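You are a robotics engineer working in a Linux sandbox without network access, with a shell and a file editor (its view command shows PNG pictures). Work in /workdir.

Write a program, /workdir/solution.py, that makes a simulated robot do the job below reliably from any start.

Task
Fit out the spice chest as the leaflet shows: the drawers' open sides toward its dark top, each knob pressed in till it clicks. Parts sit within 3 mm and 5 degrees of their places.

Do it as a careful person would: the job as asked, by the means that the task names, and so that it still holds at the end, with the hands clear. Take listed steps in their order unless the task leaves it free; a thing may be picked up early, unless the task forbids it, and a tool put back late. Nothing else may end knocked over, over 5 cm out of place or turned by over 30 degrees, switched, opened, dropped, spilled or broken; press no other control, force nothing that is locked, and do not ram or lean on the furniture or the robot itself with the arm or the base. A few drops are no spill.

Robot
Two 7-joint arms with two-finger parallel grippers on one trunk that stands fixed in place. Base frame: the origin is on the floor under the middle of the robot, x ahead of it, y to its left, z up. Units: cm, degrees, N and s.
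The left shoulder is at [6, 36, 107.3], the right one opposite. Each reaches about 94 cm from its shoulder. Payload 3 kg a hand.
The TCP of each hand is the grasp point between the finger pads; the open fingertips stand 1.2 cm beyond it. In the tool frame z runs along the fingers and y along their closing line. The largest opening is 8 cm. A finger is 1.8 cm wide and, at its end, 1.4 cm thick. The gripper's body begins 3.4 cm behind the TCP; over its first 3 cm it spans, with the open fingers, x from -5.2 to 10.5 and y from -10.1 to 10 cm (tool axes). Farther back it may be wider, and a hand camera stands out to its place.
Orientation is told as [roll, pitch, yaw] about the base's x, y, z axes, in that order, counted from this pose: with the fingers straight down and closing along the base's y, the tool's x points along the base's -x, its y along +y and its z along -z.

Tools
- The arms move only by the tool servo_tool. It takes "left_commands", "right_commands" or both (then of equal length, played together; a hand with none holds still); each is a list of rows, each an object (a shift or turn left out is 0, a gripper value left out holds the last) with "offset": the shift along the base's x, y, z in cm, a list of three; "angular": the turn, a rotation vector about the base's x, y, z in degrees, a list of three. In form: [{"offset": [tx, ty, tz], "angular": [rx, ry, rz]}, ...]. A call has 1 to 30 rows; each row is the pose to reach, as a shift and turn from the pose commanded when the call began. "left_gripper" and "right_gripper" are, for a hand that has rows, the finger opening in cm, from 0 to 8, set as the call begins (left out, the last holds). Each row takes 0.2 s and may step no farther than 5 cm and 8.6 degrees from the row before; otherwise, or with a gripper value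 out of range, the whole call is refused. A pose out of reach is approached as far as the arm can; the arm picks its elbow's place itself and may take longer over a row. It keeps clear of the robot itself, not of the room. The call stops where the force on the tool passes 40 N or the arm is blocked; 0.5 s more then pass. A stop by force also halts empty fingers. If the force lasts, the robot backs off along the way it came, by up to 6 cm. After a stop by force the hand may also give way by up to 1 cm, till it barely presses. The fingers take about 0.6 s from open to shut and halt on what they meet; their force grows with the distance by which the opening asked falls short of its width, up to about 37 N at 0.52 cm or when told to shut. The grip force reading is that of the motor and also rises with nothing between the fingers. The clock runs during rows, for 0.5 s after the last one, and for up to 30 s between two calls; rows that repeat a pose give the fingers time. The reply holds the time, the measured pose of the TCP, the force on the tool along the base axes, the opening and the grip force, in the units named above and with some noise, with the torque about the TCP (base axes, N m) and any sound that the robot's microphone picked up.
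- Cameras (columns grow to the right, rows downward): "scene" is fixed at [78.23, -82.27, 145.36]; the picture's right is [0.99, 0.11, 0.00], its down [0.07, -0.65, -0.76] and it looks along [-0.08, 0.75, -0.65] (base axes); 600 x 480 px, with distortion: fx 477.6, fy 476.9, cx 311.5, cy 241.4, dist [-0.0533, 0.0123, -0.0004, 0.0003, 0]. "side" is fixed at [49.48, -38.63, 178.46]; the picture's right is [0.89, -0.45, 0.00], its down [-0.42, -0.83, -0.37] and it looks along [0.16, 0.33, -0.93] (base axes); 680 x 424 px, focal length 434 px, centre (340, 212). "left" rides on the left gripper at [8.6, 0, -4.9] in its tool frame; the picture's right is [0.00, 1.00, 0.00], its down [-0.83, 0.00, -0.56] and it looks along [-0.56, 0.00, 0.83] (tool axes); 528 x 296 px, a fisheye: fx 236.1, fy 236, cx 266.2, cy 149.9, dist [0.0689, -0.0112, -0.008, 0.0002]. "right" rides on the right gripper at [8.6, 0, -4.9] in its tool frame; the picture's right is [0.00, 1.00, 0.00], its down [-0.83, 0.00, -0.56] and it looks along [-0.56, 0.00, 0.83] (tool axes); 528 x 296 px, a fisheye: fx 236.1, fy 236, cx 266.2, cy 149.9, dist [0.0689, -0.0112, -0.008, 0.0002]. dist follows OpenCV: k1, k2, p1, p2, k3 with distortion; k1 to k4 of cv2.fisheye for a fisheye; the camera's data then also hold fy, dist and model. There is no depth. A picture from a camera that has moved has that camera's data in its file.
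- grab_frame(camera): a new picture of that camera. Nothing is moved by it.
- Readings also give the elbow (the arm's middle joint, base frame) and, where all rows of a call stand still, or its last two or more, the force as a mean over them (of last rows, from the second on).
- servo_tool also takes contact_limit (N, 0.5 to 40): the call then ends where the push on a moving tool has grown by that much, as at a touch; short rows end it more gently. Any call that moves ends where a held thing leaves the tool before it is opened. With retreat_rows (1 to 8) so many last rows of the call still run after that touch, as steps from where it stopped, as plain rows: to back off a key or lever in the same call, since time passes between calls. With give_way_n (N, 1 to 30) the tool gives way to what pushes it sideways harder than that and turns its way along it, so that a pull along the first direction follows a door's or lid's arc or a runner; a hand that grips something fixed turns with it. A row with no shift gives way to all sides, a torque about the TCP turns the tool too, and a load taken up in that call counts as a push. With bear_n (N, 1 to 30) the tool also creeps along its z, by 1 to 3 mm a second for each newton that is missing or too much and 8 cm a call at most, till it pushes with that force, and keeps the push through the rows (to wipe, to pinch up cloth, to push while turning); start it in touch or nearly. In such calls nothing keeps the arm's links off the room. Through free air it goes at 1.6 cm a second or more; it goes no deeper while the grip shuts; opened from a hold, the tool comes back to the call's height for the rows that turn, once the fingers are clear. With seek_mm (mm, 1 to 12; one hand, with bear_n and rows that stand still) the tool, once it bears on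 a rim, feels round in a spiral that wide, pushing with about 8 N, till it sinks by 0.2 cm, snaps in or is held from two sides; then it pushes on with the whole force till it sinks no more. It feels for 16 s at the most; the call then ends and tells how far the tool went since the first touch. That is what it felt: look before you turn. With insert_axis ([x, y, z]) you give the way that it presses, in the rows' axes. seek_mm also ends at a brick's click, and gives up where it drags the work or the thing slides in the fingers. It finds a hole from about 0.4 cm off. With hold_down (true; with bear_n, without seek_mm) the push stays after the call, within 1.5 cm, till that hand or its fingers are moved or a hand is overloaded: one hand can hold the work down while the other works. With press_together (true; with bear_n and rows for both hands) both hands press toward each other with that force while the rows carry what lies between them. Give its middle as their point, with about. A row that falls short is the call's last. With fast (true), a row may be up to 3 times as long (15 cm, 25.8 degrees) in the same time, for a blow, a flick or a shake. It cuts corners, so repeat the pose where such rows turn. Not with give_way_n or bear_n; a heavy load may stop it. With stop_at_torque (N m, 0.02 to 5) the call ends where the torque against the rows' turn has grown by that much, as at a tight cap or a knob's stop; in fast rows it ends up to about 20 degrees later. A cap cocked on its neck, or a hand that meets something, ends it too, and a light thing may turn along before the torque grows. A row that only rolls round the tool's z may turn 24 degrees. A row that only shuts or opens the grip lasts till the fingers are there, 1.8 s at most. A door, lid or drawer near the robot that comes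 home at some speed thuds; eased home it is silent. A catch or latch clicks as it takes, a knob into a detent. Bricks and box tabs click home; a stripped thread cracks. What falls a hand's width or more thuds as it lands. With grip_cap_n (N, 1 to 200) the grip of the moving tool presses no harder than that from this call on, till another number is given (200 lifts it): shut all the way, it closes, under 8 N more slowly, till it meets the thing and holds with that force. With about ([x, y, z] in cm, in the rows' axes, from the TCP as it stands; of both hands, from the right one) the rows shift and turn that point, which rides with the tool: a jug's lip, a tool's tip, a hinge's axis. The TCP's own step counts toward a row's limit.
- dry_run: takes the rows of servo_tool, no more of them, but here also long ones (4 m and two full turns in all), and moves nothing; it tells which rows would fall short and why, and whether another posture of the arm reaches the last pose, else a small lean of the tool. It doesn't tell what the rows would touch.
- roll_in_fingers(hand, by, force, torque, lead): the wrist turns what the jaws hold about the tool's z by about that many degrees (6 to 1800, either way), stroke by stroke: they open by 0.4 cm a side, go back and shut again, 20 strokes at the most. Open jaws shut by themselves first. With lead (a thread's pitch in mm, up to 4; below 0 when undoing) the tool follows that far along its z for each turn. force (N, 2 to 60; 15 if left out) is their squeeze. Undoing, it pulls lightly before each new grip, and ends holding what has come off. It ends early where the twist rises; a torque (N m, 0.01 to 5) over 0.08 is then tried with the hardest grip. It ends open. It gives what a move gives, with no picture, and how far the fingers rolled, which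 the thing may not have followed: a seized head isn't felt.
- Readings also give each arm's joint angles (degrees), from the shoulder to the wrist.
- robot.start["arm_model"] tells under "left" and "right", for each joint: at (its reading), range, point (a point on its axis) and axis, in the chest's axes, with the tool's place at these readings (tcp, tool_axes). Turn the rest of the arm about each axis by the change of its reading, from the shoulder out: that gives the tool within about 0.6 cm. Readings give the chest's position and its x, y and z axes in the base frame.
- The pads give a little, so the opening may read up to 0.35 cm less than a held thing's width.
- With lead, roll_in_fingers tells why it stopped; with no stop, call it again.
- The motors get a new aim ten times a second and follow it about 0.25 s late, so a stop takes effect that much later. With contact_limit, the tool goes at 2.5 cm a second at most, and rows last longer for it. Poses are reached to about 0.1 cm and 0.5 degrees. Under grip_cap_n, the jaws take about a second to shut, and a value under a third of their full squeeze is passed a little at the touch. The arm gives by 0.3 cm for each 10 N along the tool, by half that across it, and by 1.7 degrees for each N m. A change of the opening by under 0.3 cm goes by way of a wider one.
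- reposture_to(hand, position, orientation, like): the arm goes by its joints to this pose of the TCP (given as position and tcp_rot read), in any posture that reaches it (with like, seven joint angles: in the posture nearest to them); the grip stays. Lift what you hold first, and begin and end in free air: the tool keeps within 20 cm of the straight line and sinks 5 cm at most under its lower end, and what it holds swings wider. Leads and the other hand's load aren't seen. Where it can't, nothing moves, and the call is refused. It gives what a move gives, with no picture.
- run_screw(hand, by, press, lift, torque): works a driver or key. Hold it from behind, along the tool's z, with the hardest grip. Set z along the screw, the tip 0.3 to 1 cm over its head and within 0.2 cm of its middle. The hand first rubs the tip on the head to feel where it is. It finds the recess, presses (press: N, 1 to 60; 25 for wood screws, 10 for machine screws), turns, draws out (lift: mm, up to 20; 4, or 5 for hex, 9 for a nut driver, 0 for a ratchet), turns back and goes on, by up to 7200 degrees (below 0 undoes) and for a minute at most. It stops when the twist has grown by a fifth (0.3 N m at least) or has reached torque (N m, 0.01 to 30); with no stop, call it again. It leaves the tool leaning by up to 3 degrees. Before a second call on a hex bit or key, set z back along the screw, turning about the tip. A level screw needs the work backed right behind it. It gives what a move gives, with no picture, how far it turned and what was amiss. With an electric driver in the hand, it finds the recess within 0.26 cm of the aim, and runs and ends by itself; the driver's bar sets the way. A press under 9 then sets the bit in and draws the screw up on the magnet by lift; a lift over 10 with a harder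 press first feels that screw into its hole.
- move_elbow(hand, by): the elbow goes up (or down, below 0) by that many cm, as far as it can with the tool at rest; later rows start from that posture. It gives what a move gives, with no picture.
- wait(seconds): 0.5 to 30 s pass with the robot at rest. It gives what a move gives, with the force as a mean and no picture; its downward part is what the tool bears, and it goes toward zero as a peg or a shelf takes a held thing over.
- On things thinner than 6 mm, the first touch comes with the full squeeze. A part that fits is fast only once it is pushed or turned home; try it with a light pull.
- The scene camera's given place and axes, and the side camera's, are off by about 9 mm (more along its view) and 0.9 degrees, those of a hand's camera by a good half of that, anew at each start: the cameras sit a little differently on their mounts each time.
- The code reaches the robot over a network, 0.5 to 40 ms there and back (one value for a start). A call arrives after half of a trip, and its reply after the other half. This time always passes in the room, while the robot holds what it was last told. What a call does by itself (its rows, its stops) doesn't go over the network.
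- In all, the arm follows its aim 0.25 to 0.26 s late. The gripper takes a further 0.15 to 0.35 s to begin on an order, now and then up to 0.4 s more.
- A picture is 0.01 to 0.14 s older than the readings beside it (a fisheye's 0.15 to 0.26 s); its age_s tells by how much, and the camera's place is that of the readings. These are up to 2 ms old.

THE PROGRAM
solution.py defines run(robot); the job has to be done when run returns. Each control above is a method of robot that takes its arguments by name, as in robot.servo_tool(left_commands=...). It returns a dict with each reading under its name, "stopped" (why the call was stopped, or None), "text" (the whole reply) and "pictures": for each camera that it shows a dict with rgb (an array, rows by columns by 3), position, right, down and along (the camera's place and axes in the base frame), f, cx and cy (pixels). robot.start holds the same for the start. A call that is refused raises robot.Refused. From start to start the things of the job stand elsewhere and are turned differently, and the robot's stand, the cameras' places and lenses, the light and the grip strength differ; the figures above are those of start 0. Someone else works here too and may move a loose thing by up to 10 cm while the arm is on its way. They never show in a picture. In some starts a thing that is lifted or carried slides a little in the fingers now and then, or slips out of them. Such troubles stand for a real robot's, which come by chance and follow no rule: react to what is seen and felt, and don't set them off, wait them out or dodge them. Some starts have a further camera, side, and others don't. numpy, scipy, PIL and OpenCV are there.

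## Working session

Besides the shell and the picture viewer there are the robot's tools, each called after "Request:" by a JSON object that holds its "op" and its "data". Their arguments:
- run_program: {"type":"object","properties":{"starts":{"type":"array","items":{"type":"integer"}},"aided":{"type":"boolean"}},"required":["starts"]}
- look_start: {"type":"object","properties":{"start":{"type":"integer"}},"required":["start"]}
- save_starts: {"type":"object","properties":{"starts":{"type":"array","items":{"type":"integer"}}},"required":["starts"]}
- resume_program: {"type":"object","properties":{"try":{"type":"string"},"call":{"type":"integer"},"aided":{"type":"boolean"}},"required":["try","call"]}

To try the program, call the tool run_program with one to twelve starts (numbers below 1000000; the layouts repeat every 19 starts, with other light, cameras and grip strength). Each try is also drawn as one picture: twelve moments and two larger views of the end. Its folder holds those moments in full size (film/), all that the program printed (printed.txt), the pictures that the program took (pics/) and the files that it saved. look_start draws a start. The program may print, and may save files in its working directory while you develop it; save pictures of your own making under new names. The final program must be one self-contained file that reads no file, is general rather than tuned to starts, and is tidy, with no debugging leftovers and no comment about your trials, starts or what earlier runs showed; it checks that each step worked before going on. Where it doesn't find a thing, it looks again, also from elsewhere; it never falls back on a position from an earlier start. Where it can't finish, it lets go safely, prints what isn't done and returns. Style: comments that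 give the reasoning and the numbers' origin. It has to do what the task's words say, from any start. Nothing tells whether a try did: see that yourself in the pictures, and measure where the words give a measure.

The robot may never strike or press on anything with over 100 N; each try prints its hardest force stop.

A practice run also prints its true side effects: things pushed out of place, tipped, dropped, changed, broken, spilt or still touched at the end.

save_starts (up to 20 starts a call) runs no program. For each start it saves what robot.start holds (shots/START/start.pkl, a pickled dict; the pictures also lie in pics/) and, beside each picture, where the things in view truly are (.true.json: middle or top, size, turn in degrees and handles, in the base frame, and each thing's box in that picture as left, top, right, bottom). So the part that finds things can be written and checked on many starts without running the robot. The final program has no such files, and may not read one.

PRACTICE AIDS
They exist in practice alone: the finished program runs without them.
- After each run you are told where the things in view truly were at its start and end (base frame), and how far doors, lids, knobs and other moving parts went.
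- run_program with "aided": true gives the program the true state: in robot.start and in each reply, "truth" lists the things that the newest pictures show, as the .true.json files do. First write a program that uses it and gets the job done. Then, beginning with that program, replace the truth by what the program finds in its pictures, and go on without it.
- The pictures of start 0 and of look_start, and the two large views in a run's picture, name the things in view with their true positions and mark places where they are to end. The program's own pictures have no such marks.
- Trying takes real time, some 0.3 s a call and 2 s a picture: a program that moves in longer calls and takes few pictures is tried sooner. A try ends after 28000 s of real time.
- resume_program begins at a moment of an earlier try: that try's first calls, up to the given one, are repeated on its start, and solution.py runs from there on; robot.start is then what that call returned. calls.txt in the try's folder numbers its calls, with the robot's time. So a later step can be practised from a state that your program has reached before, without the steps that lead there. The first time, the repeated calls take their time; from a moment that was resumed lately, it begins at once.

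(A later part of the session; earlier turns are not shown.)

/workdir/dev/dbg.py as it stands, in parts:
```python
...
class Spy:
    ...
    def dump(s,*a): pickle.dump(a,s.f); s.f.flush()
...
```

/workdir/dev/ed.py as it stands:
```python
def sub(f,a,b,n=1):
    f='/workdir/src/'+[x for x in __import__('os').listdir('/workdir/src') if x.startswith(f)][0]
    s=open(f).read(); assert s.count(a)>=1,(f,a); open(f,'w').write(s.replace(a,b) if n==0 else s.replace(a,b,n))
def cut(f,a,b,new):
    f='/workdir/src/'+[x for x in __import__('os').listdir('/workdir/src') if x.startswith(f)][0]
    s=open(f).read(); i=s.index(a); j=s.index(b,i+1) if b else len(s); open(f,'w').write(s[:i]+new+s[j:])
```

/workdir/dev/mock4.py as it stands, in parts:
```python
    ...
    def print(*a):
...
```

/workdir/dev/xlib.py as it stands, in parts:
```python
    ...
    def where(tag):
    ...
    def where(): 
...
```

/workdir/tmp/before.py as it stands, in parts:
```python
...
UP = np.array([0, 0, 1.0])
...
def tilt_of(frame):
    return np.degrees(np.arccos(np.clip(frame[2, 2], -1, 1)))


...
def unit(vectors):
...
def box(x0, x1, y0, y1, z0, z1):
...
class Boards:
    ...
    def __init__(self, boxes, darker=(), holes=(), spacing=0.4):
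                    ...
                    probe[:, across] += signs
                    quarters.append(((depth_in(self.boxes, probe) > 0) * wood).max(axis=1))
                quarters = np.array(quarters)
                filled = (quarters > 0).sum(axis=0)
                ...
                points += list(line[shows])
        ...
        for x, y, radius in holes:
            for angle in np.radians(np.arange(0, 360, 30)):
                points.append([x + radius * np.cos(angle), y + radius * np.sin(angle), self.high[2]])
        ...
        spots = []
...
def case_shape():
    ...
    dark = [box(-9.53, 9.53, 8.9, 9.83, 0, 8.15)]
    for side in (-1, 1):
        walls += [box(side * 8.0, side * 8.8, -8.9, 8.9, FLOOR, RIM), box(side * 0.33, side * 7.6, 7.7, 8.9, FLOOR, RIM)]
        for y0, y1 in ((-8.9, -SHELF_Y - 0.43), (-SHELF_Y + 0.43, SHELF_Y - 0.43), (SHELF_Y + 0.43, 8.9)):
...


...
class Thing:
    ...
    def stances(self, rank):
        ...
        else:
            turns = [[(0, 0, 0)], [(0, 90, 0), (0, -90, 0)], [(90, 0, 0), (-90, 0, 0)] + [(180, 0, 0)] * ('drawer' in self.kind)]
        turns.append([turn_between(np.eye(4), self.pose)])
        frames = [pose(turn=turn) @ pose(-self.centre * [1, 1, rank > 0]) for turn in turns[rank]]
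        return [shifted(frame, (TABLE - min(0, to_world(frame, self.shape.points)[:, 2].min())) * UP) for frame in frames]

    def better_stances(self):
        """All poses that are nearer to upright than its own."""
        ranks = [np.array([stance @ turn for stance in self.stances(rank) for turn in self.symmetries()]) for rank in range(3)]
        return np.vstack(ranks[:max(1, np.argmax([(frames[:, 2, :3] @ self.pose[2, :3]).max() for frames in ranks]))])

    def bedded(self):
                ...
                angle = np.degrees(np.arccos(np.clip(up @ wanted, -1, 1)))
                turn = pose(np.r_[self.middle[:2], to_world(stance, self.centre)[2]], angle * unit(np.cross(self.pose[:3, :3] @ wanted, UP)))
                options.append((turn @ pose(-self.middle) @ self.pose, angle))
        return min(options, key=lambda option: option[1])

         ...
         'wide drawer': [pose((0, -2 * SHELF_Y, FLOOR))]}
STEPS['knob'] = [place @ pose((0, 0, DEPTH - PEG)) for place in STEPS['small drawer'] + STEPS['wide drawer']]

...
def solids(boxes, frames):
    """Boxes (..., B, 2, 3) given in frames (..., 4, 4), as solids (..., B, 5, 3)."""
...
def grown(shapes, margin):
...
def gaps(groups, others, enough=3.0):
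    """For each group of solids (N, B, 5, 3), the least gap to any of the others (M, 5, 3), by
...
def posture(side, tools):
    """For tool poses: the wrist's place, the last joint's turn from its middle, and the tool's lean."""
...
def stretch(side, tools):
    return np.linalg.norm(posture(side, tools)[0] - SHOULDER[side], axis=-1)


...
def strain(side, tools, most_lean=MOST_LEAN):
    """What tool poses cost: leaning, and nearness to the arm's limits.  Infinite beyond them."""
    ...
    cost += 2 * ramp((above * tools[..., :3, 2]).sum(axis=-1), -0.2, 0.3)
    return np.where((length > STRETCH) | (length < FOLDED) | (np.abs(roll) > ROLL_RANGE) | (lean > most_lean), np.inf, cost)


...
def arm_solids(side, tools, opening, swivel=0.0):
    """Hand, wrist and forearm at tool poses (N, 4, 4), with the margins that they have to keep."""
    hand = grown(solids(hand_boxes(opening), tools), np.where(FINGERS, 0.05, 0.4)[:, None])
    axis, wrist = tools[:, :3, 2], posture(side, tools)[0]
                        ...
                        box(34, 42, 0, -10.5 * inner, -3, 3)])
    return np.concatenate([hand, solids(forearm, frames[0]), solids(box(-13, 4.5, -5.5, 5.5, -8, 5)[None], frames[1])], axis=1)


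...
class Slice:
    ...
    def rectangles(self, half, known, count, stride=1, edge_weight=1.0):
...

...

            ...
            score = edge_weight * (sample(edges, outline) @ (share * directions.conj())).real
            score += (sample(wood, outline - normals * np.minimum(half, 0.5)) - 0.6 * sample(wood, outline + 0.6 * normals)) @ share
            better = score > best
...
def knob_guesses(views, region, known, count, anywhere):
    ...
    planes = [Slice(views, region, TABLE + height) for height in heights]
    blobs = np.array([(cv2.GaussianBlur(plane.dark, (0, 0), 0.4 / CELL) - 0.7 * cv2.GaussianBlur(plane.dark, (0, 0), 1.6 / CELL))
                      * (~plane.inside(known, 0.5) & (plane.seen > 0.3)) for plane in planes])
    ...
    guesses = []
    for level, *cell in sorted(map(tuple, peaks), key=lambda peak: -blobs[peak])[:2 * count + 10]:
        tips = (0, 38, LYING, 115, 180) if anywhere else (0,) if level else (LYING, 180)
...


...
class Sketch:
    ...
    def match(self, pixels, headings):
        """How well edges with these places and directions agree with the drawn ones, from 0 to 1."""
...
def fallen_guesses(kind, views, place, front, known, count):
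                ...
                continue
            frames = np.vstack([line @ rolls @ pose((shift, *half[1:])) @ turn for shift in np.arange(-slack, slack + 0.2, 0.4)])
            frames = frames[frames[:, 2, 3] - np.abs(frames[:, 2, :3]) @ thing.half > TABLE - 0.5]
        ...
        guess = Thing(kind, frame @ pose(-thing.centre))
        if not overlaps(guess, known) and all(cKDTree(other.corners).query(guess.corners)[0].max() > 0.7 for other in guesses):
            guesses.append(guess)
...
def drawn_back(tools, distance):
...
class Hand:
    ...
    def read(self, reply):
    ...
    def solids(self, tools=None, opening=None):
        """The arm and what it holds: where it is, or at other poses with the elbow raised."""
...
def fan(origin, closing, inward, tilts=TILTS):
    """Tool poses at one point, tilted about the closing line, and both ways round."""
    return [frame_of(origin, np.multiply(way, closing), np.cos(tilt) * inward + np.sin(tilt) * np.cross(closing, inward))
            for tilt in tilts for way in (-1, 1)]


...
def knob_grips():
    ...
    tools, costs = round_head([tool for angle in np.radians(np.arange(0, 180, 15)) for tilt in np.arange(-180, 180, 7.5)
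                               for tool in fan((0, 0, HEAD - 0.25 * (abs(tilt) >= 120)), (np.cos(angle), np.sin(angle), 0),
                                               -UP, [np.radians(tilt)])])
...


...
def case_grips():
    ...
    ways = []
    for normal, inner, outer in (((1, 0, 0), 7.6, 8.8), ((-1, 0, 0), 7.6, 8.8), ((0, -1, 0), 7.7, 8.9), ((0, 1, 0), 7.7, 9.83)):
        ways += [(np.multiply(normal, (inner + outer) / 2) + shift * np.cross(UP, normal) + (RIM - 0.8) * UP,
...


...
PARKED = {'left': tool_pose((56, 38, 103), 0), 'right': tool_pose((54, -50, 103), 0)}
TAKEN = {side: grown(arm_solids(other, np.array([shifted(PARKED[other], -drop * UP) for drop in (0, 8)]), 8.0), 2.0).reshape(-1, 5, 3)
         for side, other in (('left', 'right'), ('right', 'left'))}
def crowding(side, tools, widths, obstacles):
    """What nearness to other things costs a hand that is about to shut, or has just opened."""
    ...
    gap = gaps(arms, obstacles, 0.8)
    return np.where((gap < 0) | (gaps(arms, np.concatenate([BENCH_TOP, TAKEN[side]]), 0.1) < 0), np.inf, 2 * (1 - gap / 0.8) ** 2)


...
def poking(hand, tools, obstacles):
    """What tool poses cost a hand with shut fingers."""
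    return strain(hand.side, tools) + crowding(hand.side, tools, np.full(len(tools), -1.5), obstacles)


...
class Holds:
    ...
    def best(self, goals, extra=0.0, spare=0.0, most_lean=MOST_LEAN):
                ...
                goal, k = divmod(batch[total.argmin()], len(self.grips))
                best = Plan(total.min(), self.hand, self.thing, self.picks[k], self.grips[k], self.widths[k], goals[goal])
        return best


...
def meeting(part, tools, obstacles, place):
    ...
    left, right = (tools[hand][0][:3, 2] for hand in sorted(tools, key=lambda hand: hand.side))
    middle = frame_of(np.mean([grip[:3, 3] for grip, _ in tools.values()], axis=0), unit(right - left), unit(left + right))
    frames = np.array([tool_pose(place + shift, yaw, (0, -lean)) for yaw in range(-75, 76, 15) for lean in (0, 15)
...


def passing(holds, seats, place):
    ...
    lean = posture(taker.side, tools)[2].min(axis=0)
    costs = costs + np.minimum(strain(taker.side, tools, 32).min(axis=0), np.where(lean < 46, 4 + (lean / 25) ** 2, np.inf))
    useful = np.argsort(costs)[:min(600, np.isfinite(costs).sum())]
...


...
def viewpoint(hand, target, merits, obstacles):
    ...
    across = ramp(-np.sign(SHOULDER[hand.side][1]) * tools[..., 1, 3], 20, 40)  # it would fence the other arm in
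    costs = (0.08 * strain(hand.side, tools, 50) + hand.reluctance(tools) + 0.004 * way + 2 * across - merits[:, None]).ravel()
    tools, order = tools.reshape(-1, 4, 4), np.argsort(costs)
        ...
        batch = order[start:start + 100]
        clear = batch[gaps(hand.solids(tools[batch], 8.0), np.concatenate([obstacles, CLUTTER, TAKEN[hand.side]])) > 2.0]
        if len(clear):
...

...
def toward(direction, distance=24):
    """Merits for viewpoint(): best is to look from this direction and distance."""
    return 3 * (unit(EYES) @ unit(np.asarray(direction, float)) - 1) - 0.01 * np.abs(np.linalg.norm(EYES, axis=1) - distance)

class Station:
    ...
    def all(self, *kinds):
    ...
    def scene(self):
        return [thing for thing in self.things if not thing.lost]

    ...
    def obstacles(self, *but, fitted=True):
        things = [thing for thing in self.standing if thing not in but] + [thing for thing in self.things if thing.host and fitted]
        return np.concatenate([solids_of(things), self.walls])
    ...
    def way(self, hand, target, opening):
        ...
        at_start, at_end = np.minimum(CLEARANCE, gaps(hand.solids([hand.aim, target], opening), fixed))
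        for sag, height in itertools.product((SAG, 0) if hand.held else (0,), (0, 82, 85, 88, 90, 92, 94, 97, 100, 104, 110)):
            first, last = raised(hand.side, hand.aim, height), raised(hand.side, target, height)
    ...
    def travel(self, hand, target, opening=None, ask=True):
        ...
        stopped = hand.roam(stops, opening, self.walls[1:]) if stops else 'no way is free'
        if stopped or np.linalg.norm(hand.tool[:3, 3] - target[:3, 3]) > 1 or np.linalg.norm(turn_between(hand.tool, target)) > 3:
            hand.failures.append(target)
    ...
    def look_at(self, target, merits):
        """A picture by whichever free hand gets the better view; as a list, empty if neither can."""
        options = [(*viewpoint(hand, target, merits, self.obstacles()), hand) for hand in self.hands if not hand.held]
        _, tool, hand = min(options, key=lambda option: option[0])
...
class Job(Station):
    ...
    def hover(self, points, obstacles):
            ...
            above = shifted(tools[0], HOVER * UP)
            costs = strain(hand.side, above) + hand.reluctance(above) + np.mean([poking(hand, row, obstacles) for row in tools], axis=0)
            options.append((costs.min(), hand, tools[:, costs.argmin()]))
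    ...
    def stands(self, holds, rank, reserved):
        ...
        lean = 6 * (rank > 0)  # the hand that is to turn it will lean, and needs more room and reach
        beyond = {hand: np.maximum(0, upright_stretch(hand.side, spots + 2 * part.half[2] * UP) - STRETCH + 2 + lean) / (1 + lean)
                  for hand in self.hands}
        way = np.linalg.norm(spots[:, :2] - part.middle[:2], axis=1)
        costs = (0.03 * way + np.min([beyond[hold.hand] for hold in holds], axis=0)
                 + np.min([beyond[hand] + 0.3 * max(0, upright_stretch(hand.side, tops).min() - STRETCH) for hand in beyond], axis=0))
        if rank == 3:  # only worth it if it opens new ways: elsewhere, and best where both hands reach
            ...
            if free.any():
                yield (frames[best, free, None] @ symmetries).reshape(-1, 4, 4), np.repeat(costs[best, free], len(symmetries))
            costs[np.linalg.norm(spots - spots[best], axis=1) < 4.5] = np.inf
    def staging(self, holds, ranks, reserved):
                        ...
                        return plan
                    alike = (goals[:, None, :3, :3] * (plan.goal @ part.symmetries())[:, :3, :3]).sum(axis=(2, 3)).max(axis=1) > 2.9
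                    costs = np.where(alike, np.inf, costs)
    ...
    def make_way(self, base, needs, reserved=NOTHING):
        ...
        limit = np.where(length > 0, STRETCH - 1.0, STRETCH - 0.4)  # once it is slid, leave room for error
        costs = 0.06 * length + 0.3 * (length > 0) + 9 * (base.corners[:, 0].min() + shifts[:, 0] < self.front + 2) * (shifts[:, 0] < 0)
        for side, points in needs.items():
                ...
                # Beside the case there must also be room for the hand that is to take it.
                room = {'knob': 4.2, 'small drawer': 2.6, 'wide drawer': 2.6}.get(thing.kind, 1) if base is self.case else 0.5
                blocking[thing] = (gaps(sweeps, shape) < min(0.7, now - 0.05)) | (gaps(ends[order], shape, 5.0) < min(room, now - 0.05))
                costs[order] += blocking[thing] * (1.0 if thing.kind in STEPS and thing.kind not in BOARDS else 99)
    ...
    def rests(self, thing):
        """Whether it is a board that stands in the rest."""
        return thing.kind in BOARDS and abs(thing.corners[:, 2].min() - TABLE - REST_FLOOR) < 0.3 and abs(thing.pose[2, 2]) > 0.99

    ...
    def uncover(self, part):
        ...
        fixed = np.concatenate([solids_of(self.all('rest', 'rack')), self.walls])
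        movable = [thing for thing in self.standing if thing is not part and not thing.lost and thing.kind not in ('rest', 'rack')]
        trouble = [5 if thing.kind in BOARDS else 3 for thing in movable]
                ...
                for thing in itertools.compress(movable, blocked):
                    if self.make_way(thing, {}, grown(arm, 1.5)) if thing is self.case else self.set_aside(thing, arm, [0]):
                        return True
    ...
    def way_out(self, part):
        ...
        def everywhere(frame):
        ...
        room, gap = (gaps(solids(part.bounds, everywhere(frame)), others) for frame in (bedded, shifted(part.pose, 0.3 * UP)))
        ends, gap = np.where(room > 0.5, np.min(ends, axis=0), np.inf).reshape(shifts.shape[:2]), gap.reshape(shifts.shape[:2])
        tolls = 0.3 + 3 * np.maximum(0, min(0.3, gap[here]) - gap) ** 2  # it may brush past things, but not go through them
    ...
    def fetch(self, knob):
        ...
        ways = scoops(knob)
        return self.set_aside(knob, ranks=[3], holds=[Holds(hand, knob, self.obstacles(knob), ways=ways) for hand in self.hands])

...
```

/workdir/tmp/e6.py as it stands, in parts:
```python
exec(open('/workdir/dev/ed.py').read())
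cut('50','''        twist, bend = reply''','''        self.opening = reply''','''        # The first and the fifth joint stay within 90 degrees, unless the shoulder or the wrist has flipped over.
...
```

```bash
cd /workdir && cat > dev/wrap.py <<'EOF'
import re,glob,ast
B={'25':{13:'box(side * 0.33',45:'for side in',106:'[(90, 0, 0)',109:'for frame in',113:'for rank in',124:'angle * unit'},
'27':{82:'np.degrees(np.arccos',109:'np.inf, cost',143:'solids(box(-13'},
'40':{48:'for side in',104:'- 0.6 * sample',230:'- 0.7 * cv2'},
'45':{27:'for side in',34:'axis=-1',119:'for shift in',131:'and all('},
'60':{17:'np.cos(tilt) * inward',65:'(np.cos(angle), np.sin',88:'((0, -1, 0)',110:'2.0).reshape',118:'np.inf, 2 *',123:'for angle in',180:'self.widths[k]',192:'unit(right - left)',203:'opening),',216:'np.where(lean < 46',258:'+ 0.004 * way',262:'np.concatenate([obstacles'},
'70':{19:'- 0.01 * np.abs',49:'+ [thing for thing in self.things',68:'(0, 82, 85',87:'or np.linalg.norm(turn_between',216:'if not thing.lost'},
'80':{169:'key=lambda',225:'self.obstacles())',237:'+ np.mean(',279:'/ (1 + lean)',283:'for hand in beyond',286:'for stance in',298:'np.repeat(costs',312:'.max(axis=1) > 2.9',356:'+ 9 * (base',373:'if base is self.case',374:'| (gaps(ends',388:'and abs(thing.pose',430:'for place in',437:'if thing is not part',447:'map(tuple',453:'else self.set_aside',469:'(posture(',471:'+ crowding(',473:'for frame in',474:'gap.reshape',483:'key=lambda',512:'for hold in',525:'holds=[Holds'}}
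def opener(text):
    st=[];q=None
    for i,c in enumerate(text):
        if q:
            if c==q:q=None
        elif c in '\'"':q=c
        elif c=='#':
            break
        elif c in '([{':st.append(i)
        elif c in ')]}' and st:st.pop()
    return st
for key,rows in B.items():
    fn=glob.glob(f'src/{key}_*.py')[0]; L=open(fn).read().split('\n')
    for n,mark in rows.items():
        s=L[n-1]; assert s.count(mark)>=1,(fn,n,mark); k=s.index(mark)
        ind=len(s)-len(s.lstrip()); st=opener(s[:k])
        cont=not re.match(r'\s*([\w\[\], .]+ [+]?= |return |yield |if |for .*:$|ends\.append|cells\.append)',s) or (key,n) in {('60',65),('60',123)}
        if st: L[n-1]=s[:k].rstrip()+'\n'+' '*(st[-1]+1)+s[k:]
        elif cont: L[n-1]=s[:k].rstrip()+'\n'+' '*ind+s[k:]
        else:
            m=re.match(r'\s*(return |yield |if |[\w\[\], .]+? [+]?= )',s); e=m.end(); colon=s.endswith(':')
            tail=s[k:-1]+'):' if colon else s[k:]+')'
            L[n-1]=s[:e]+'('+s[e:k].rstrip()+'\n'+' '*(ind+8 if colon else e+1)+tail
        print(L[n-1])
    open(fn,'w').write('\n'.join(L))
EOF
python3 dev/wrap.py; cat src/*.py > tmp/after.py; python3 -c "
import ast;print(ast.dump(ast.parse(open('tmp/before.py').read()))==ast.dump(ast.parse(open('tmp/after.py').read())))"; grep -n -E '^.{121,}$' src/*.py
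```

```text
        walls += [box(side * 8.0, side * 8.8, -8.9, 8.9, FLOOR, RIM),
                  box(side * 0.33, side * 7.6, 7.7, 8.9, FLOOR, RIM)]
                   + [box(-6, 6, side * y0, side * y1, 0, 2.5)
                      for side in (-1, 1) for y0, y1 in ((0.5, 5.5), (6.5, 8.5))],
            turns = [[(0, 0, 0)], [(0, 90, 0), (0, -90, 0)],
                     [(90, 0, 0), (-90, 0, 0)] + [(180, 0, 0)] * ('drawer' in self.kind)]
        return [shifted(frame, (TABLE - min(0, to_world(frame, self.shape.points)[:, 2].min())) * UP)
                for frame in frames]
        ranks = [np.array([stance @ turn for stance in self.stances(rank) for turn in self.symmetries()])
                 for rank in range(3)]
                turn = pose(np.r_[self.middle[:2], to_world(stance, self.centre)[2]],
                            angle * unit(np.cross(self.pose[:3, :3] @ wanted, UP)))
    return (back + WRIST_OFF * inward, wrapped(roll - ROLL_MIDDLE[side]),
            np.degrees(np.arccos(np.clip(-axis[..., 2], -1, 1))))
    return np.where((length > STRETCH) | (length < FOLDED) | (np.abs(roll) > ROLL_RANGE) | (lean > most_lean),
                    np.inf, cost)
    return np.concatenate([hand, solids(forearm, frames[0]),
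                           solids(box(-13, 4.5, -5.5, 5.5, -8, 5)[None], frames[1])], axis=1)
            start, end = (np.clip((view.eye[:2] + side * 36 - self.low) // CELL, 0, shape).astype(int)
                          for side in (-1, 1))
            score += (sample(wood, outline - normals * np.minimum(half, 0.5))
                      - 0.6 * sample(wood, outline + 0.6 * normals)) @ share
    blobs = np.array([(cv2.GaussianBlur(plane.dark, (0, 0), 0.4 / CELL)
                       - 0.7 * cv2.GaussianBlur(plane.dark, (0, 0), 1.6 / CELL))
        wood = np.max([self.sample(woodiness(tint), along + side * heading[..., ::-1] * [1, -1])
                       for side in (-2, 2)], axis=0)
        return np.concatenate([(pixels - self.HALF) / self.FOCAL, np.ones(pixels.shape[:-1] + (1,))],
                              axis=-1) @ self.axes.T
            frames = np.vstack([line @ rolls @ pose((shift, *half[1:])) @ turn
                                for shift in np.arange(-slack, slack + 0.2, 0.4)])
        if (not overlaps(guess, known)
                and all(cKDTree(other.corners).query(guess.corners)[0].max() > 0.7 for other in guesses)):
    return [frame_of(origin, np.multiply(way, closing),
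                     np.cos(tilt) * inward + np.sin(tilt) * np.cross(closing, inward))
                               for tool in fan((0, 0, HEAD - 0.25 * (abs(tilt) >= 120)),
                                               (np.cos(angle), np.sin(angle), 0),
    for normal, inner, outer in (((1, 0, 0), 7.6, 8.8), ((-1, 0, 0), 7.6, 8.8),
                                 ((0, -1, 0), 7.7, 8.9), ((0, 1, 0), 7.7, 9.83)):
TAKEN = {side: grown(arm_solids(other, np.array([shifted(PARKED[other], -drop * UP) for drop in (0, 8)]), 8.0),
                     2.0).reshape(-1, 5, 3)
    return np.where((gap < 0) | (gaps(arms, np.concatenate([BENCH_TOP, TAKEN[side]]), 0.1) < 0),
                    np.inf, 2 * (1 - gap / 0.8) ** 2)
                  for yaw in range(0, 360, 15) for lean in (0, 15, 30, 45)
                  for angle in range(0, 360 if lean else 1, 45)])
                best = Plan(total.min(), self.hand, self.thing, self.picks[k], self.grips[k],
                            self.widths[k], goals[goal])
    middle = frame_of(np.mean([grip[:3, 3] for grip, _ in tools.values()], axis=0),
                      unit(right - left), unit(left + right))
        if all((gaps(arm_solids(hand.side, np.array([drawn_back(frames[k] @ grip, back) for back in (0, 4, 8)]),
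                                opening),
    costs = costs + np.minimum(strain(taker.side, tools, 32).min(axis=0),
                               np.where(lean < 46, 4 + (lean / 25) ** 2, np.inf))
    costs = (0.08 * strain(hand.side, tools, 50) + hand.reluctance(tools)
             + 0.004 * way + 2 * across - merits[:, None]).ravel()
        clear = batch[gaps(hand.solids(tools[batch], 8.0),
                           np.concatenate([obstacles, CLUTTER, TAKEN[hand.side]])) > 2.0]
    return (3 * (unit(EYES) @ unit(np.asarray(direction, float)) - 1)
            - 0.01 * np.abs(np.linalg.norm(EYES, axis=1) - distance))
        things = ([thing for thing in self.standing if thing not in but]
                  + [thing for thing in self.things if thing.host and fitted])
        for sag, height in itertools.product((SAG, 0) if hand.held else (0,),
                                             (0, 82, 85, 88, 90, 92, 94, 97, 100, 104, 110)):
        if (stopped or np.linalg.norm(hand.tool[:3, 3] - target[:3, 3]) > 1
                or np.linalg.norm(turn_between(hand.tool, target)) > 3):
        things = [thing for thing in self.standing
                  if not thing.lost and ('drawer' in thing.kind or 'shelf' in thing.kind)]
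            host = min(self.all('small drawer', 'wide drawer'),
                       key=lambda drawer: np.linalg.norm((drawer.place - place)[:3, 3]))
        room = gaps(arm_solids(hand.side, np.array([tool_at(h) for h in heights]), opening_for(hand.width)),
                    self.obstacles())
            costs = (strain(hand.side, above) + hand.reluctance(above)
                     + np.mean([poking(hand, row, obstacles) for row in tools], axis=0))
        beyond = {hand: np.maximum(0, upright_stretch(hand.side, spots + 2 * part.half[2] * UP) - STRETCH + 2 + lean)
                  / (1 + lean)
                 + np.min([beyond[hand] + 0.3 * max(0, upright_stretch(hand.side, tops).min() - STRETCH)
                           for hand in beyond], axis=0))
        turns = np.array([level_pose(0, 0, -TABLE, yaw) @ stance
                          for stance in part.stances(rank) for yaw in range(0, 360, 45)])
                yield ((frames[best, free, None] @ symmetries).reshape(-1, 4, 4),
                       np.repeat(costs[best, free], len(symmetries)))
                    alike = ((goals[:, None, :3, :3] * (plan.goal @ part.symmetries())[:, :3, :3]).sum(axis=(2, 3))
                             .max(axis=1) > 2.9)
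        costs = (0.06 * length + 0.3 * (length > 0)
                 + 9 * (base.corners[:, 0].min() + shifts[:, 0] < self.front + 2) * (shifts[:, 0] < 0))
                room = ({'knob': 4.2, 'small drawer': 2.6, 'wide drawer': 2.6}.get(thing.kind, 1)
                        if base is self.case else 0.5)
                blocking[thing] = ((gaps(sweeps, shape) < min(0.7, now - 0.05))
                                   | (gaps(ends[order], shape, 5.0) < min(room, now - 0.05)))
        return (thing.kind in BOARDS and abs(thing.corners[:, 2].min() - TABLE - REST_FLOOR) < 0.3
                and abs(thing.pose[2, 2]) > 0.99)
                needs[side] += [to_world(self.case.pose, place[:3, 3] + (DEPTH + 4) * UP)
                                for place in self.vacant(kind)]
        movable = [thing for thing in self.standing
                   if thing is not part and not thing.lost and thing.kind not in ('rest', 'rack')]
            options += zip(costs[np.isfinite(costs)] + blocks @ trouble, arms,
                           map(tuple, blocks), itertools.repeat(hand))
                    if (self.make_way(thing, {}, grown(arm, 1.5)) if thing is self.case
                            else self.set_aside(thing, arm, [0])):
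        costs = costs + np.where(gaps(solids(hand_boxes(widths), tools), BENCH_TOP) > 0.05,
                                 (posture('left', tools)[2] / 25) ** 2, np.inf)
            ends.append(strain(side, everywhere(tools[k]))
                        + crowding(side, everywhere(tools[k]), np.full(len(steps) ** 2, widths[k]),
        room, gap = (gaps(solids(part.bounds, everywhere(frame)), others)
                     for frame in (bedded, shifted(part.pose, 0.3 * UP)))
        ends, gap = (np.where(room > 0.5, np.min(ends, axis=0), np.inf).reshape(shifts.shape[:2]),
                     gap.reshape(shifts.shape[:2]))
            cells.append(min(near,
                             key=lambda cell: costs[cell] + tolls[cell] + 1e-3 * np.hypot(*np.subtract(cell, cells[-1]))))
        plan = cheapest(hold.best(self.seats(parts[0]), spare=spare_of(kind), most_lean=46 if kind == 'knob' else 32)
                        for hold in self.holds(parts))
        return self.set_aside(knob, ranks=[3],
                              holds=[Holds(hand, knob, self.obstacles(knob), ways=ways) for hand in self.hands])
True
src/80_job.py:495:        tolls = 0.3 + 3 * np.maximum(0, min(0.3, gap[here]) - gap) ** 2  # it may brush past things, but not go through them
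src/80_job.py:504:                             key=lambda cell: costs[cell] + tolls[cell] + 1e-3 * np.hypot(*np.subtract(cell, cells[-1]))))
```

```bash
cd /workdir && cat > tmp/e.py <<'EOF'
exec(open('dev/ed.py').read())
sub('80',"        tolls = 0.3 + 3 * np.maximum(0, min(0.3, gap[here]) - gap) ** 2  # it may brush past things, but not go through them\n",
"        # It may brush past things, but not go through them.\n        tolls = 0.3 + 3 * np.maximum(0, min(0.3, gap[here]) - gap) ** 2\n")
sub('80',"""            cells.append(min(near,
                             key=lambda cell: costs[cell] + tolls[cell] + 1e-3 * np.hypot(*np.subtract(cell, cells[-1]))))""",
"""            cells.append(min(near, key=lambda cell: costs[cell] + tolls[cell]
                             + 1e-3 * np.hypot(*np.subtract(cell, cells[-1]))))""")
EOF
python3 tmp/e.py; cat src/60_grips.py; grep -n -A2 "+ crowding(side, everywhere" src/80_job.py
```

```text
# ---------------------------------------------------------------------------------------------
# Choosing grips and viewpoints
# ---------------------------------------------------------------------------------------------
TILTS = np.radians(np.arange(-60, 61, 7.5))
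PAD = np.array([[x, 0, z] for x in (-0.6, 0, 0.6) for z in (-0.4, 0, 0.4, 0.8)])  # points well within a finger pad
PAD_CORNERS = np.array([[x, 0, 1.0] for x in (-0.7, 0.7)])  # all that a leaning finger gets onto a flat board


def frame_of(origin, closing, ahead):
    result = np.eye(4)
    result[:3, :3], result[:3, 3] = np.array([np.cross(closing, ahead), closing, ahead]).T, origin
    return result


def fan(origin, closing, inward, tilts=TILTS):
    """Tool poses at one point, tilted about the closing line, and both ways round."""
    return [frame_of(origin, np.multiply(way, closing),
                     np.cos(tilt) * inward + np.sin(tilt) * np.cross(closing, inward))
            for tilt in tilts for way in (-1, 1)]


def board_grips(thing):
    """Across any side that fits between the fingers, from any of the four faces in between."""
    axes, tools, widths, costs = np.eye(3), [], [], []
    for closing, outer, along in itertools.permutations(range(3)):
        if thing.half[closing] > 3.65:
            continue
        furthest = max(0.0, thing.half[along] - 0.9)
        for side, shift, depth in itertools.product((-1, 1), np.unique(np.linspace(-furthest, furthest, 7)),
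                                                    (-1.0, -0.8, -0.55, -0.2, 0.2, 0.6, 1.0)):
            origin = thing.centre + side * (thing.half[outer] - depth) * axes[outer] + shift * axes[along]
            poses = fan(origin, axes[closing], -side * axes[outer])
            tools += poses
            widths += [2 * thing.half[closing]] * len(poses)
            # Best is the middle, across the thickness, with the pads just all on the wood.
            costs += [0.2 * abs(shift) + 0.8 * abs(depth - 0.6) + 1.5 * (closing != 1)] * len(poses)
    tools, widths, costs = np.array(tools), np.array(widths), np.array(costs)

    def touching(spots):
        """How many of these spots lie on wood, on the finger that has fewer."""
        pads = spots + np.multiply.outer(np.outer((-1, 1), widths / 2 - 0.25), axes[1])[..., None, :]
        pads = pads @ tools[:, :3, :3].transpose(0, 2, 1) + tools[:, None, :3, 3]
        on_wood = depth_in(thing.shape.boxes, pads.reshape(-1, 3)).max(axis=1) > 0
        return on_wood.reshape(pads.shape[:3]).sum(axis=2).min(axis=0)

    area = touching(PAD)
    keep = (area >= 3) | (touching(PAD_CORNERS) > 0) & (widths > 1) & (thing.kind in BOARDS)
    keep &= gaps(solids(HAND[~FINGERS], tools), solids_of([thing]), 0.6) > 0.4
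    return tools[keep], widths[keep], (costs + 0.06 * (len(PAD) - area) + 1.0 * (area < 3))[keep]


# How far a knob's head may lie from the middle of the pads: aside, and toward the fingertips.
OFF_PAD = ((0, 0.15), (0, 0.45), (0, 0.75), (-0.35, 0.7), (0.35, 0.7))


def round_head(tools):
    """For tool poses at a knob's head, those with the head elsewhere on the pads, and their costs."""
    return (np.array([tool @ pose((aside, 0, -short)) for tool in tools for aside, short in OFF_PAD]),
            np.array([2 * short ** 2 + 2 * abs(aside) for aside, short in OFF_PAD] * len(tools)))


def knob_grips():
    """Across the head.  From the peg's end, as when it stands on its head, the fingers have room
    only for the near edge of the head's rim."""
    tools, costs = round_head([tool for angle in np.radians(np.arange(0, 180, 15)) for tilt in np.arange(-180, 180, 7.5)
                               for tool in fan((0, 0, HEAD - 0.25 * (abs(tilt) >= 120)),
                                               (np.cos(angle), np.sin(angle), 0),
                                               -UP, [np.radians(tilt)])])
    return tools, np.full(len(tools), 2 * HEAD_RADIUS), costs


def scoops(knob):
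    """Grips on a fallen knob with the closing line level, at whatever angle that is to its axis.
    They hold it well enough to carry it, but not to fit it."""
    head, ways = to_world(knob.pose, (0, 0, HEAD)), []
    head[2] = max(head[2], TABLE + HEAD_RADIUS)  # as in knob_grips(), if it stands on its head
    points = to_world(knob.pose, knob.shape.points) - head
    for angle in np.radians(np.arange(0, 180, 15)):
        closing = np.array([np.cos(angle), np.sin(angle), 0])
        across = points[np.abs(points @ np.cross(closing, UP)) < 1.2] @ closing  # what the fingers may meet
        tools, costs = round_head(fan(head + (across.min() + across.max()) / 2 * closing, closing, -UP))
        ways.append((inverse(knob.pose) @ tools, np.full(len(tools), np.ptp(across)), costs + np.ptp(across)))
    return tuple(map(np.concatenate, zip(*ways)))


def case_grips():
    """Across a wall, clear of its grooves and of the feet; or, as when it is full, across a foot or
    the strip of the top that stands proud of the walls."""
    ways = []
    for normal, inner, outer in (((1, 0, 0), 7.6, 8.8), ((-1, 0, 0), 7.6, 8.8),
                                 ((0, -1, 0), 7.7, 8.9), ((0, 1, 0), 7.7, 9.83)):
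        ways += [(np.multiply(normal, (inner + outer) / 2) + shift * np.cross(UP, normal) + (RIM - 0.8) * UP,
                  normal, outer - inner, 0.1 * abs(shift)) for shift in (-4.2, 0, 4.2)]
    ways += [((x, 9.365, RIM + FINGERTIP + 0.12), (0, 1, 0), 0.93, 2 + 0.1 * abs(x)) for x in (-7, -3.5, 0, 3.5, 7)]
    ways += [((x, -9.95, RIM - 0.8), (1, 0, 0), 3.56, 2) for x in (-7.02, 7.02)]
    grips = [(tool, width, cost) for origin, closing, width, cost in ways
             for tool in fan(origin, closing, -UP, TILTS[5:-5])]
    return tuple(map(np.array, zip(*grips)))


@functools.cache
def grips_of(kind):
    """The ways to hold a kind of thing: tool poses in its frame, its width there, and their costs."""
    return knob_grips() if kind == 'knob' else case_grips() if kind == 'case' else board_grips(Thing(kind, np.eye(4)))


def opening_for(width):
    return np.minimum(8.0, width + 1.5)


# Where each hand waits, and the room that it then takes from the other one, which has to pass under it.
PARKED = {'left': tool_pose((56, 38, 103), 0), 'right': tool_pose((54, -50, 103), 0)}
TAKEN = {side: grown(arm_solids(other, np.array([shifted(PARKED[other], -drop * UP) for drop in (0, 8)]), 8.0),
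                     2.0).reshape(-1, 5, 3)
         for side, other in (('left', 'right'), ('right', 'left'))}


def crowding(side, tools, widths, obstacles):
    """What nearness to other things costs a hand that is about to shut, or has just opened."""
    arms = arm_solids(side, tools, opening_for(widths))
    gap = gaps(arms, obstacles, 0.8)
    return np.where((gap < 0) | (gaps(arms, np.concatenate([BENCH_TOP, TAKEN[side]]), 0.1) < 0),
                    np.inf, 2 * (1 - gap / 0.8) ** 2)


# Tool poses with the fingertips at the origin.
POKES = np.array([tool_pose((0, 0, 0), yaw, lean * level_pose(0, 0, 0, angle)[:2, 0]) @ pose((0, 0, -FINGERTIP))
                  for yaw in range(0, 360, 15) for lean in (0, 15, 30, 45)
                  for angle in range(0, 360 if lean else 1, 45)])


def poking(hand, tools, obstacles):
    """What tool poses cost a hand with shut fingers."""
    return strain(hand.side, tools) + crowding(hand.side, tools, np.full(len(tools), -1.5), obstacles)


# `pick` and `grip` are tool poses in the thing's frame: before and after the fingers shut.
Plan = collections.namedtuple('Plan', 'cost hand thing pick grip width goal')


class Holds:
    """The grips by which a hand can take a thing where it is, or the one in which it has it.  With
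    `ends`, only those in which it could be brought to one of these poses, turned about the vertical.
    `ways` takes the place of the grips of its kind."""

    def __init__(self, hand, thing, obstacles, ends=None, ways=None):
        self.hand, self.thing, self.obstacles = hand, thing, obstacles
        if hand.held is thing:
            self.picks = self.grips = inverse(hand.hold)[None]
            self.widths, self.costs = np.array([hand.width]), np.zeros(1)
            return
        grips, widths, costs = ways or grips_of(thing.kind)
        picks = grips
        if thing.kind in STEPS and thing.kind != 'knob' and upright_stretch(hand.side, thing.middle) > STRETCH - 1:
            # Leaning adds reach.  A part may be taken askew, since it tips into line as the fingers shut;
            # a board has 6 degrees of play in the rest.
            some = np.flatnonzero((widths < 5) & (costs < 1))
            for skew in (-4, 4) if thing.kind in BOARDS else (-10, -5, 5, 10):
                picks = np.concatenate([picks, grips[some] @ pose(turn=(skew, 0, 0))])
                grips, widths = np.concatenate([grips, grips[some]]), np.r_[widths, widths[some]]
                costs = np.r_[costs, costs[some] + 0.25 * abs(skew)]
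        tools = thing.pose @ picks
        costs = costs + strain(hand.side, tools) + hand.reluctance(tools)
        if ends is not None:
            costs[(np.array(ends)[:, 2, :3] @ grips[:, :3, 2].T).min(axis=0) > -np.cos(np.radians(MOST_LEAN))] = np.inf
        open_ = np.isfinite(costs)
        costs[open_] += crowding(hand.side, tools[open_], widths[open_], obstacles)
        keep = np.isfinite(costs)
        self.picks, self.grips, self.widths, self.costs = picks[keep], grips[keep], widths[keep], costs[keep]

    def best(self, goals, extra=0.0, spare=0.0, most_lean=MOST_LEAN):
        """The cheapest grip that also brings the thing to one of the goals, or at least to `spare`
        above it.  `extra` is each goal's own cost."""
        side = self.hand.side
        tools = shifted(np.array(goals)[:, None] @ self.grips, spare * UP)
        costs = self.costs + strain(side, tools, most_lean) + self.hand.reluctance(tools) + np.reshape(extra, (-1, 1))
        costs = np.where(stretch(side, shifted(tools, 6 * UP)) > STRETCH, np.inf, costs).ravel()  # it comes from above
        tools, order, best = tools.reshape(-1, 4, 4), np.argsort(costs), None
        for start in range(0, min(3000, np.isfinite(costs).sum()), 150):
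            batch = order[start:start + 150]
            if best and costs[batch[0]] >= best.cost:
                break
            total = costs[batch] + crowding(side, tools[batch], self.widths[batch % len(self.grips)], self.obstacles)
            if total.min() < (best.cost if best else np.inf):
                goal, k = divmod(batch[total.argmin()], len(self.grips))
                best = Plan(total.min(), self.hand, self.thing, self.picks[k], self.grips[k],
                            self.widths[k], goals[goal])
        return best


def cheapest(plans):
    return min(filter(None, plans), key=lambda plan: plan.cost, default=None)


def meeting(part, tools, obstacles, place):
    """The cost and pose of the best way for a part to be in both hands near a place: both lean alike,
    toward each other.  `tools` gives, for each hand, its grip and opening."""
    left, right = (tools[hand][0][:3, 2] for hand in sorted(tools, key=lambda hand: hand.side))
    middle = frame_of(np.mean([grip[:3, 3] for grip, _ in tools.values()], axis=0),
                      unit(right - left), unit(left + right))
    frames = np.array([tool_pose(place + shift, yaw, (0, -lean)) for yaw in range(-75, 76, 15) for lean in (0, 15)
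                       for shift in itertools.product((0, 5), (-8, 0, 8), (0, 4, 8))]) @ inverse(middle)
    costs, arms = 0.1 * (frames[:, :3, 3] - place)[:, 2], {}
    for hand, (grip, opening) in tools.items():
        costs += strain(hand.side, frames @ grip) + 0.01 * strain(hand.side, drawn_back(frames @ grip, 8))
        costs += hand.reluctance(frames @ grip)
        arms[hand] = arm_solids(hand.side, frames @ grip, opening)
        costs[gaps(np.concatenate([arms[hand], solids(part.bounds, frames)], axis=1), obstacles) < 2.5] = np.inf
    for k in np.argsort(costs)[:min(20, np.isfinite(costs).sum())]:
        # One hand has to come and the other to go, each along its own axis.
        if all((gaps(arm_solids(hand.side, np.array([drawn_back(frames[k] @ grip, back) for back in (0, 4, 8)]),
                                opening),
                     arms[hand.other][k]) > [1.5, 1.5, 2.5]).all() for hand, (grip, opening) in tools.items()):
            return costs[k], frames[k]
    return np.inf, None


def passing(holds, seats, place):
    """Plans for the giver and the taker that pass a part on in the air, into a grip that can bring it
    to one of the seats, or at least stand it upright."""
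    part, giver, taker = holds.thing, holds.hand, holds.hand.other
    grips, widths, costs = grips_of(part.kind)
    tools = np.array(seats)[:, None] @ grips
    lean = posture(taker.side, tools)[2].min(axis=0)
    costs = costs + np.minimum(strain(taker.side, tools, 32).min(axis=0),
                               np.where(lean < 46, 4 + (lean / 25) ** 2, np.inf))
    useful = np.argsort(costs)[:min(600, np.isfinite(costs).sum())]
    hands = [solids(hand_boxes(opening_for(widths[useful])), drawn_back(grips[useful], back)) for back in (0, 4, 8)]
    pairs = []
    for k in np.argsort(holds.costs)[:60]:
        apart = np.degrees(np.arccos(np.clip(grips[useful, :3, 2] @ holds.grips[k, :3, 2], -1, 1)))
        room = gaps(np.concatenate(hands, axis=1), solids(hand_boxes(opening_for(holds.widths[k])), holds.grips[k]))
        total = holds.costs[k] + costs[useful] + 2 * (apart / 50) ** 2 - 0.5 * room
        total[(room < 1.5) | (apart < 45) | (apart > 2 * MOST_LEAN)] = np.inf
        pairs += [(total[n], k, useful[n]) for n in np.argsort(total)[:3] if np.isfinite(total[n])]
    options = []
    for total, k, n in sorted(pairs)[:30]:
        both = {giver: (holds.grips[k], opening_for(holds.widths[k])), taker: (grips[n], opening_for(widths[n]))}
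        cost, frame = meeting(part, both, holds.obstacles, place)
        if frame is not None:
            cost += holds.costs[k] + costs[n]
            options.append((Plan(cost, giver, part, holds.picks[k], holds.grips[k], holds.widths[k], frame),
                            Plan(cost, taker, part, grips[n], grips[n], widths[n], frame)))
    return min(options, key=lambda plans: plans[0].cost, default=None)


def view_table():
    """Places for a hand camera round a target at the origin, and tool poses that aim it there."""
    mount = frame_of((8.6, 0, -4.9), unit(np.array([-0.83, 0, -0.56])), unit(np.array([-0.56, 0, 0.83])))
    eyes, tools = [], []
    for azimuth, zenith, distance in itertools.product(range(0, 360, 20), (12, 30, 44, 56, 64), (21, 26, 31, 37)):
        sight = level_pose(0, 0, 0, azimuth) @ pose(turn=(0, zenith, 0)) @ pose((0, 0, distance)) @ DOWNWARD
        eyes.append(sight[:3, 3])
        tools.append([sight @ pose(turn=(0, 0, roll)) @ inverse(mount) for roll in range(0, 360, 30)])
    return np.array(eyes), np.array(tools)


EYES, VIEW_TOOLS = view_table()
CLUTTER = block(45, 130, -130, 80, TABLE, TABLE + 10)  # where anything may be, even unseen


def viewpoint(hand, target, merits, obstacles):
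    """The cost and tool pose of this hand's best view of a target, given a merit for each of EYES."""
    tools = shifted(VIEW_TOOLS, target)
    way = np.linalg.norm(tools[..., :3, 3] - hand.tool[:3, 3], axis=-1)
    way += 0.1 * np.abs(posture(hand.side, tools)[1] - posture(hand.side, hand.tool)[1])
    across = ramp(-np.sign(SHOULDER[hand.side][1]) * tools[..., 1, 3], 20, 40)  # it would fence the other arm in
    costs = (0.08 * strain(hand.side, tools, 50) + hand.reluctance(tools)
             + 0.004 * way + 2 * across - merits[:, None]).ravel()
    tools, order = tools.reshape(-1, 4, 4), np.argsort(costs)
    for start in range(0, np.isfinite(costs).sum(), 100):
        batch = order[start:start + 100]
        clear = batch[gaps(hand.solids(tools[batch], 8.0),
                           np.concatenate([obstacles, CLUTTER, TAKEN[hand.side]])) > 2.0]
        if len(clear):
            return costs[clear[0]], tools[clear[0]]
    return np.inf, None


489:                        + crowding(side, everywhere(tools[k]), np.full(len(steps) ** 2, widths[k]),
490-                                                                      grown(others, 0.7)))
491-        room, gap = (gaps(solids(part.bounds, everywhere(frame)), others)
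```

```bash
cd /workdir && cat > tmp/e.py <<'EOF'
exec(open('dev/ed.py').read())
sub('80',"""            ends.append(strain(side, everywhere(tools[k]))
                        + crowding(side, everywhere(tools[k]), np.full(len(steps) ** 2, widths[k]),
                                                                      grown(others, 0.7)))""",
"""            ends.append(strain(side, everywhere(tools[k]))
                        + crowding(side, everywhere(tools[k]), np.full(len(steps) ** 2, widths[k]), grown(others, 0.7)))""")
sub('60',"""                                               (np.cos(angle), np.sin(angle), 0),
                                               -UP, [np.radians(tilt)])])""","""                                               (np.cos(angle), np.sin(angle), 0), -UP, [np.radians(tilt)])])""")
sub('60',"""        if all((gaps(arm_solids(hand.side, np.array([drawn_back(frames[k] @ grip, back) for back in (0, 4, 8)]),
                                opening),
                     arms[hand.other][k]) > [1.5, 1.5, 2.5]).all() for hand, (grip, opening) in tools.items()):""",
"""        if all((gaps(arm_solids(hand.side, np.array([drawn_back(frames[k] @ grip, back) for back in (0, 4, 8)]),
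                                opening), arms[hand.other][k]) > [1.5, 1.5, 2.5]).all()
               for hand, (grip, opening) in tools.items()):""")
EOF
python3 tmp/e.py; cat src/*.py > solution.py; python3 -c "
import ast;print(ast.dump(ast.parse(open('tmp/before.py').read()))==ast.dump(ast.parse(open('solution.py').read())))"; grep -n -E '^.{121,}$' solution.py; python3 dev/unused.py; grep -n -i -E "start [0-9]|trial run|debug|TODO|open\(|pickle|truth" solution.py; tail -c 200 solution.py | cat -A | tail -4; python3 - <<'EOF'
import re
s=open('/workdir/solution.py').read()
print(len(s.split('\n')), len(re.findall(r'\n\n\n\n',s)))
for m in re.finditer(r'\n([^\n]*)\n([^\n]*)\n([^\n]*)\n# -{20,}\n# [^-]',s): print(repr(m.group(1)[:30]),repr(m.group(2)[:30]),repr(m.group(3)[:30]))
EOF
```

```text
True
unused: ['run']
attr unused: []
undefined: set()
faces {'eye'}
    try:$
        job.work()$
    finally:$
        job.finish()$
2645 0
'UP = np.array([0, 0, 1.0])' '' ''
'    return vectors / (np.linal' '' ''
'    return HAND + np.multiply.' '' ''
'                           sol' '' ''
'    freedom.move(step)' '' ''
'                    for side i' '' ''
'        if len(guesses) == cou' '            break' '    return [[guess.pose] + [gu'
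'        return np.concatenate(' '' ''
'    return np.inf, None' '' ''
'            views += self.tour' '            self.take_stock(vi' '        self.tell_faces(views)'
```

```bash
cd /workdir && for f in src/45_fallen.py src/70_station.py; do python3 - "$f" <<'EOF'
import sys
f=sys.argv[1]; s=open(f).read().rstrip('\n')+'\n\n\n'; open(f,'w').write(s)
EOF
done; cat src/*.py > solution.py; python3 -c "
import ast;print(ast.dump(ast.parse(open('tmp/before.py').read()))==ast.dump(ast.parse(open('solution.py').read())))"; python3 -c "import solution"; cp solution.py old/solution_final_032.py; awk 'length>120' solution.py | wc -l; md5sum solution.py
```

```text
True
0
5e2a471cdcac6b879e053db8304fbdef  solution.py
```

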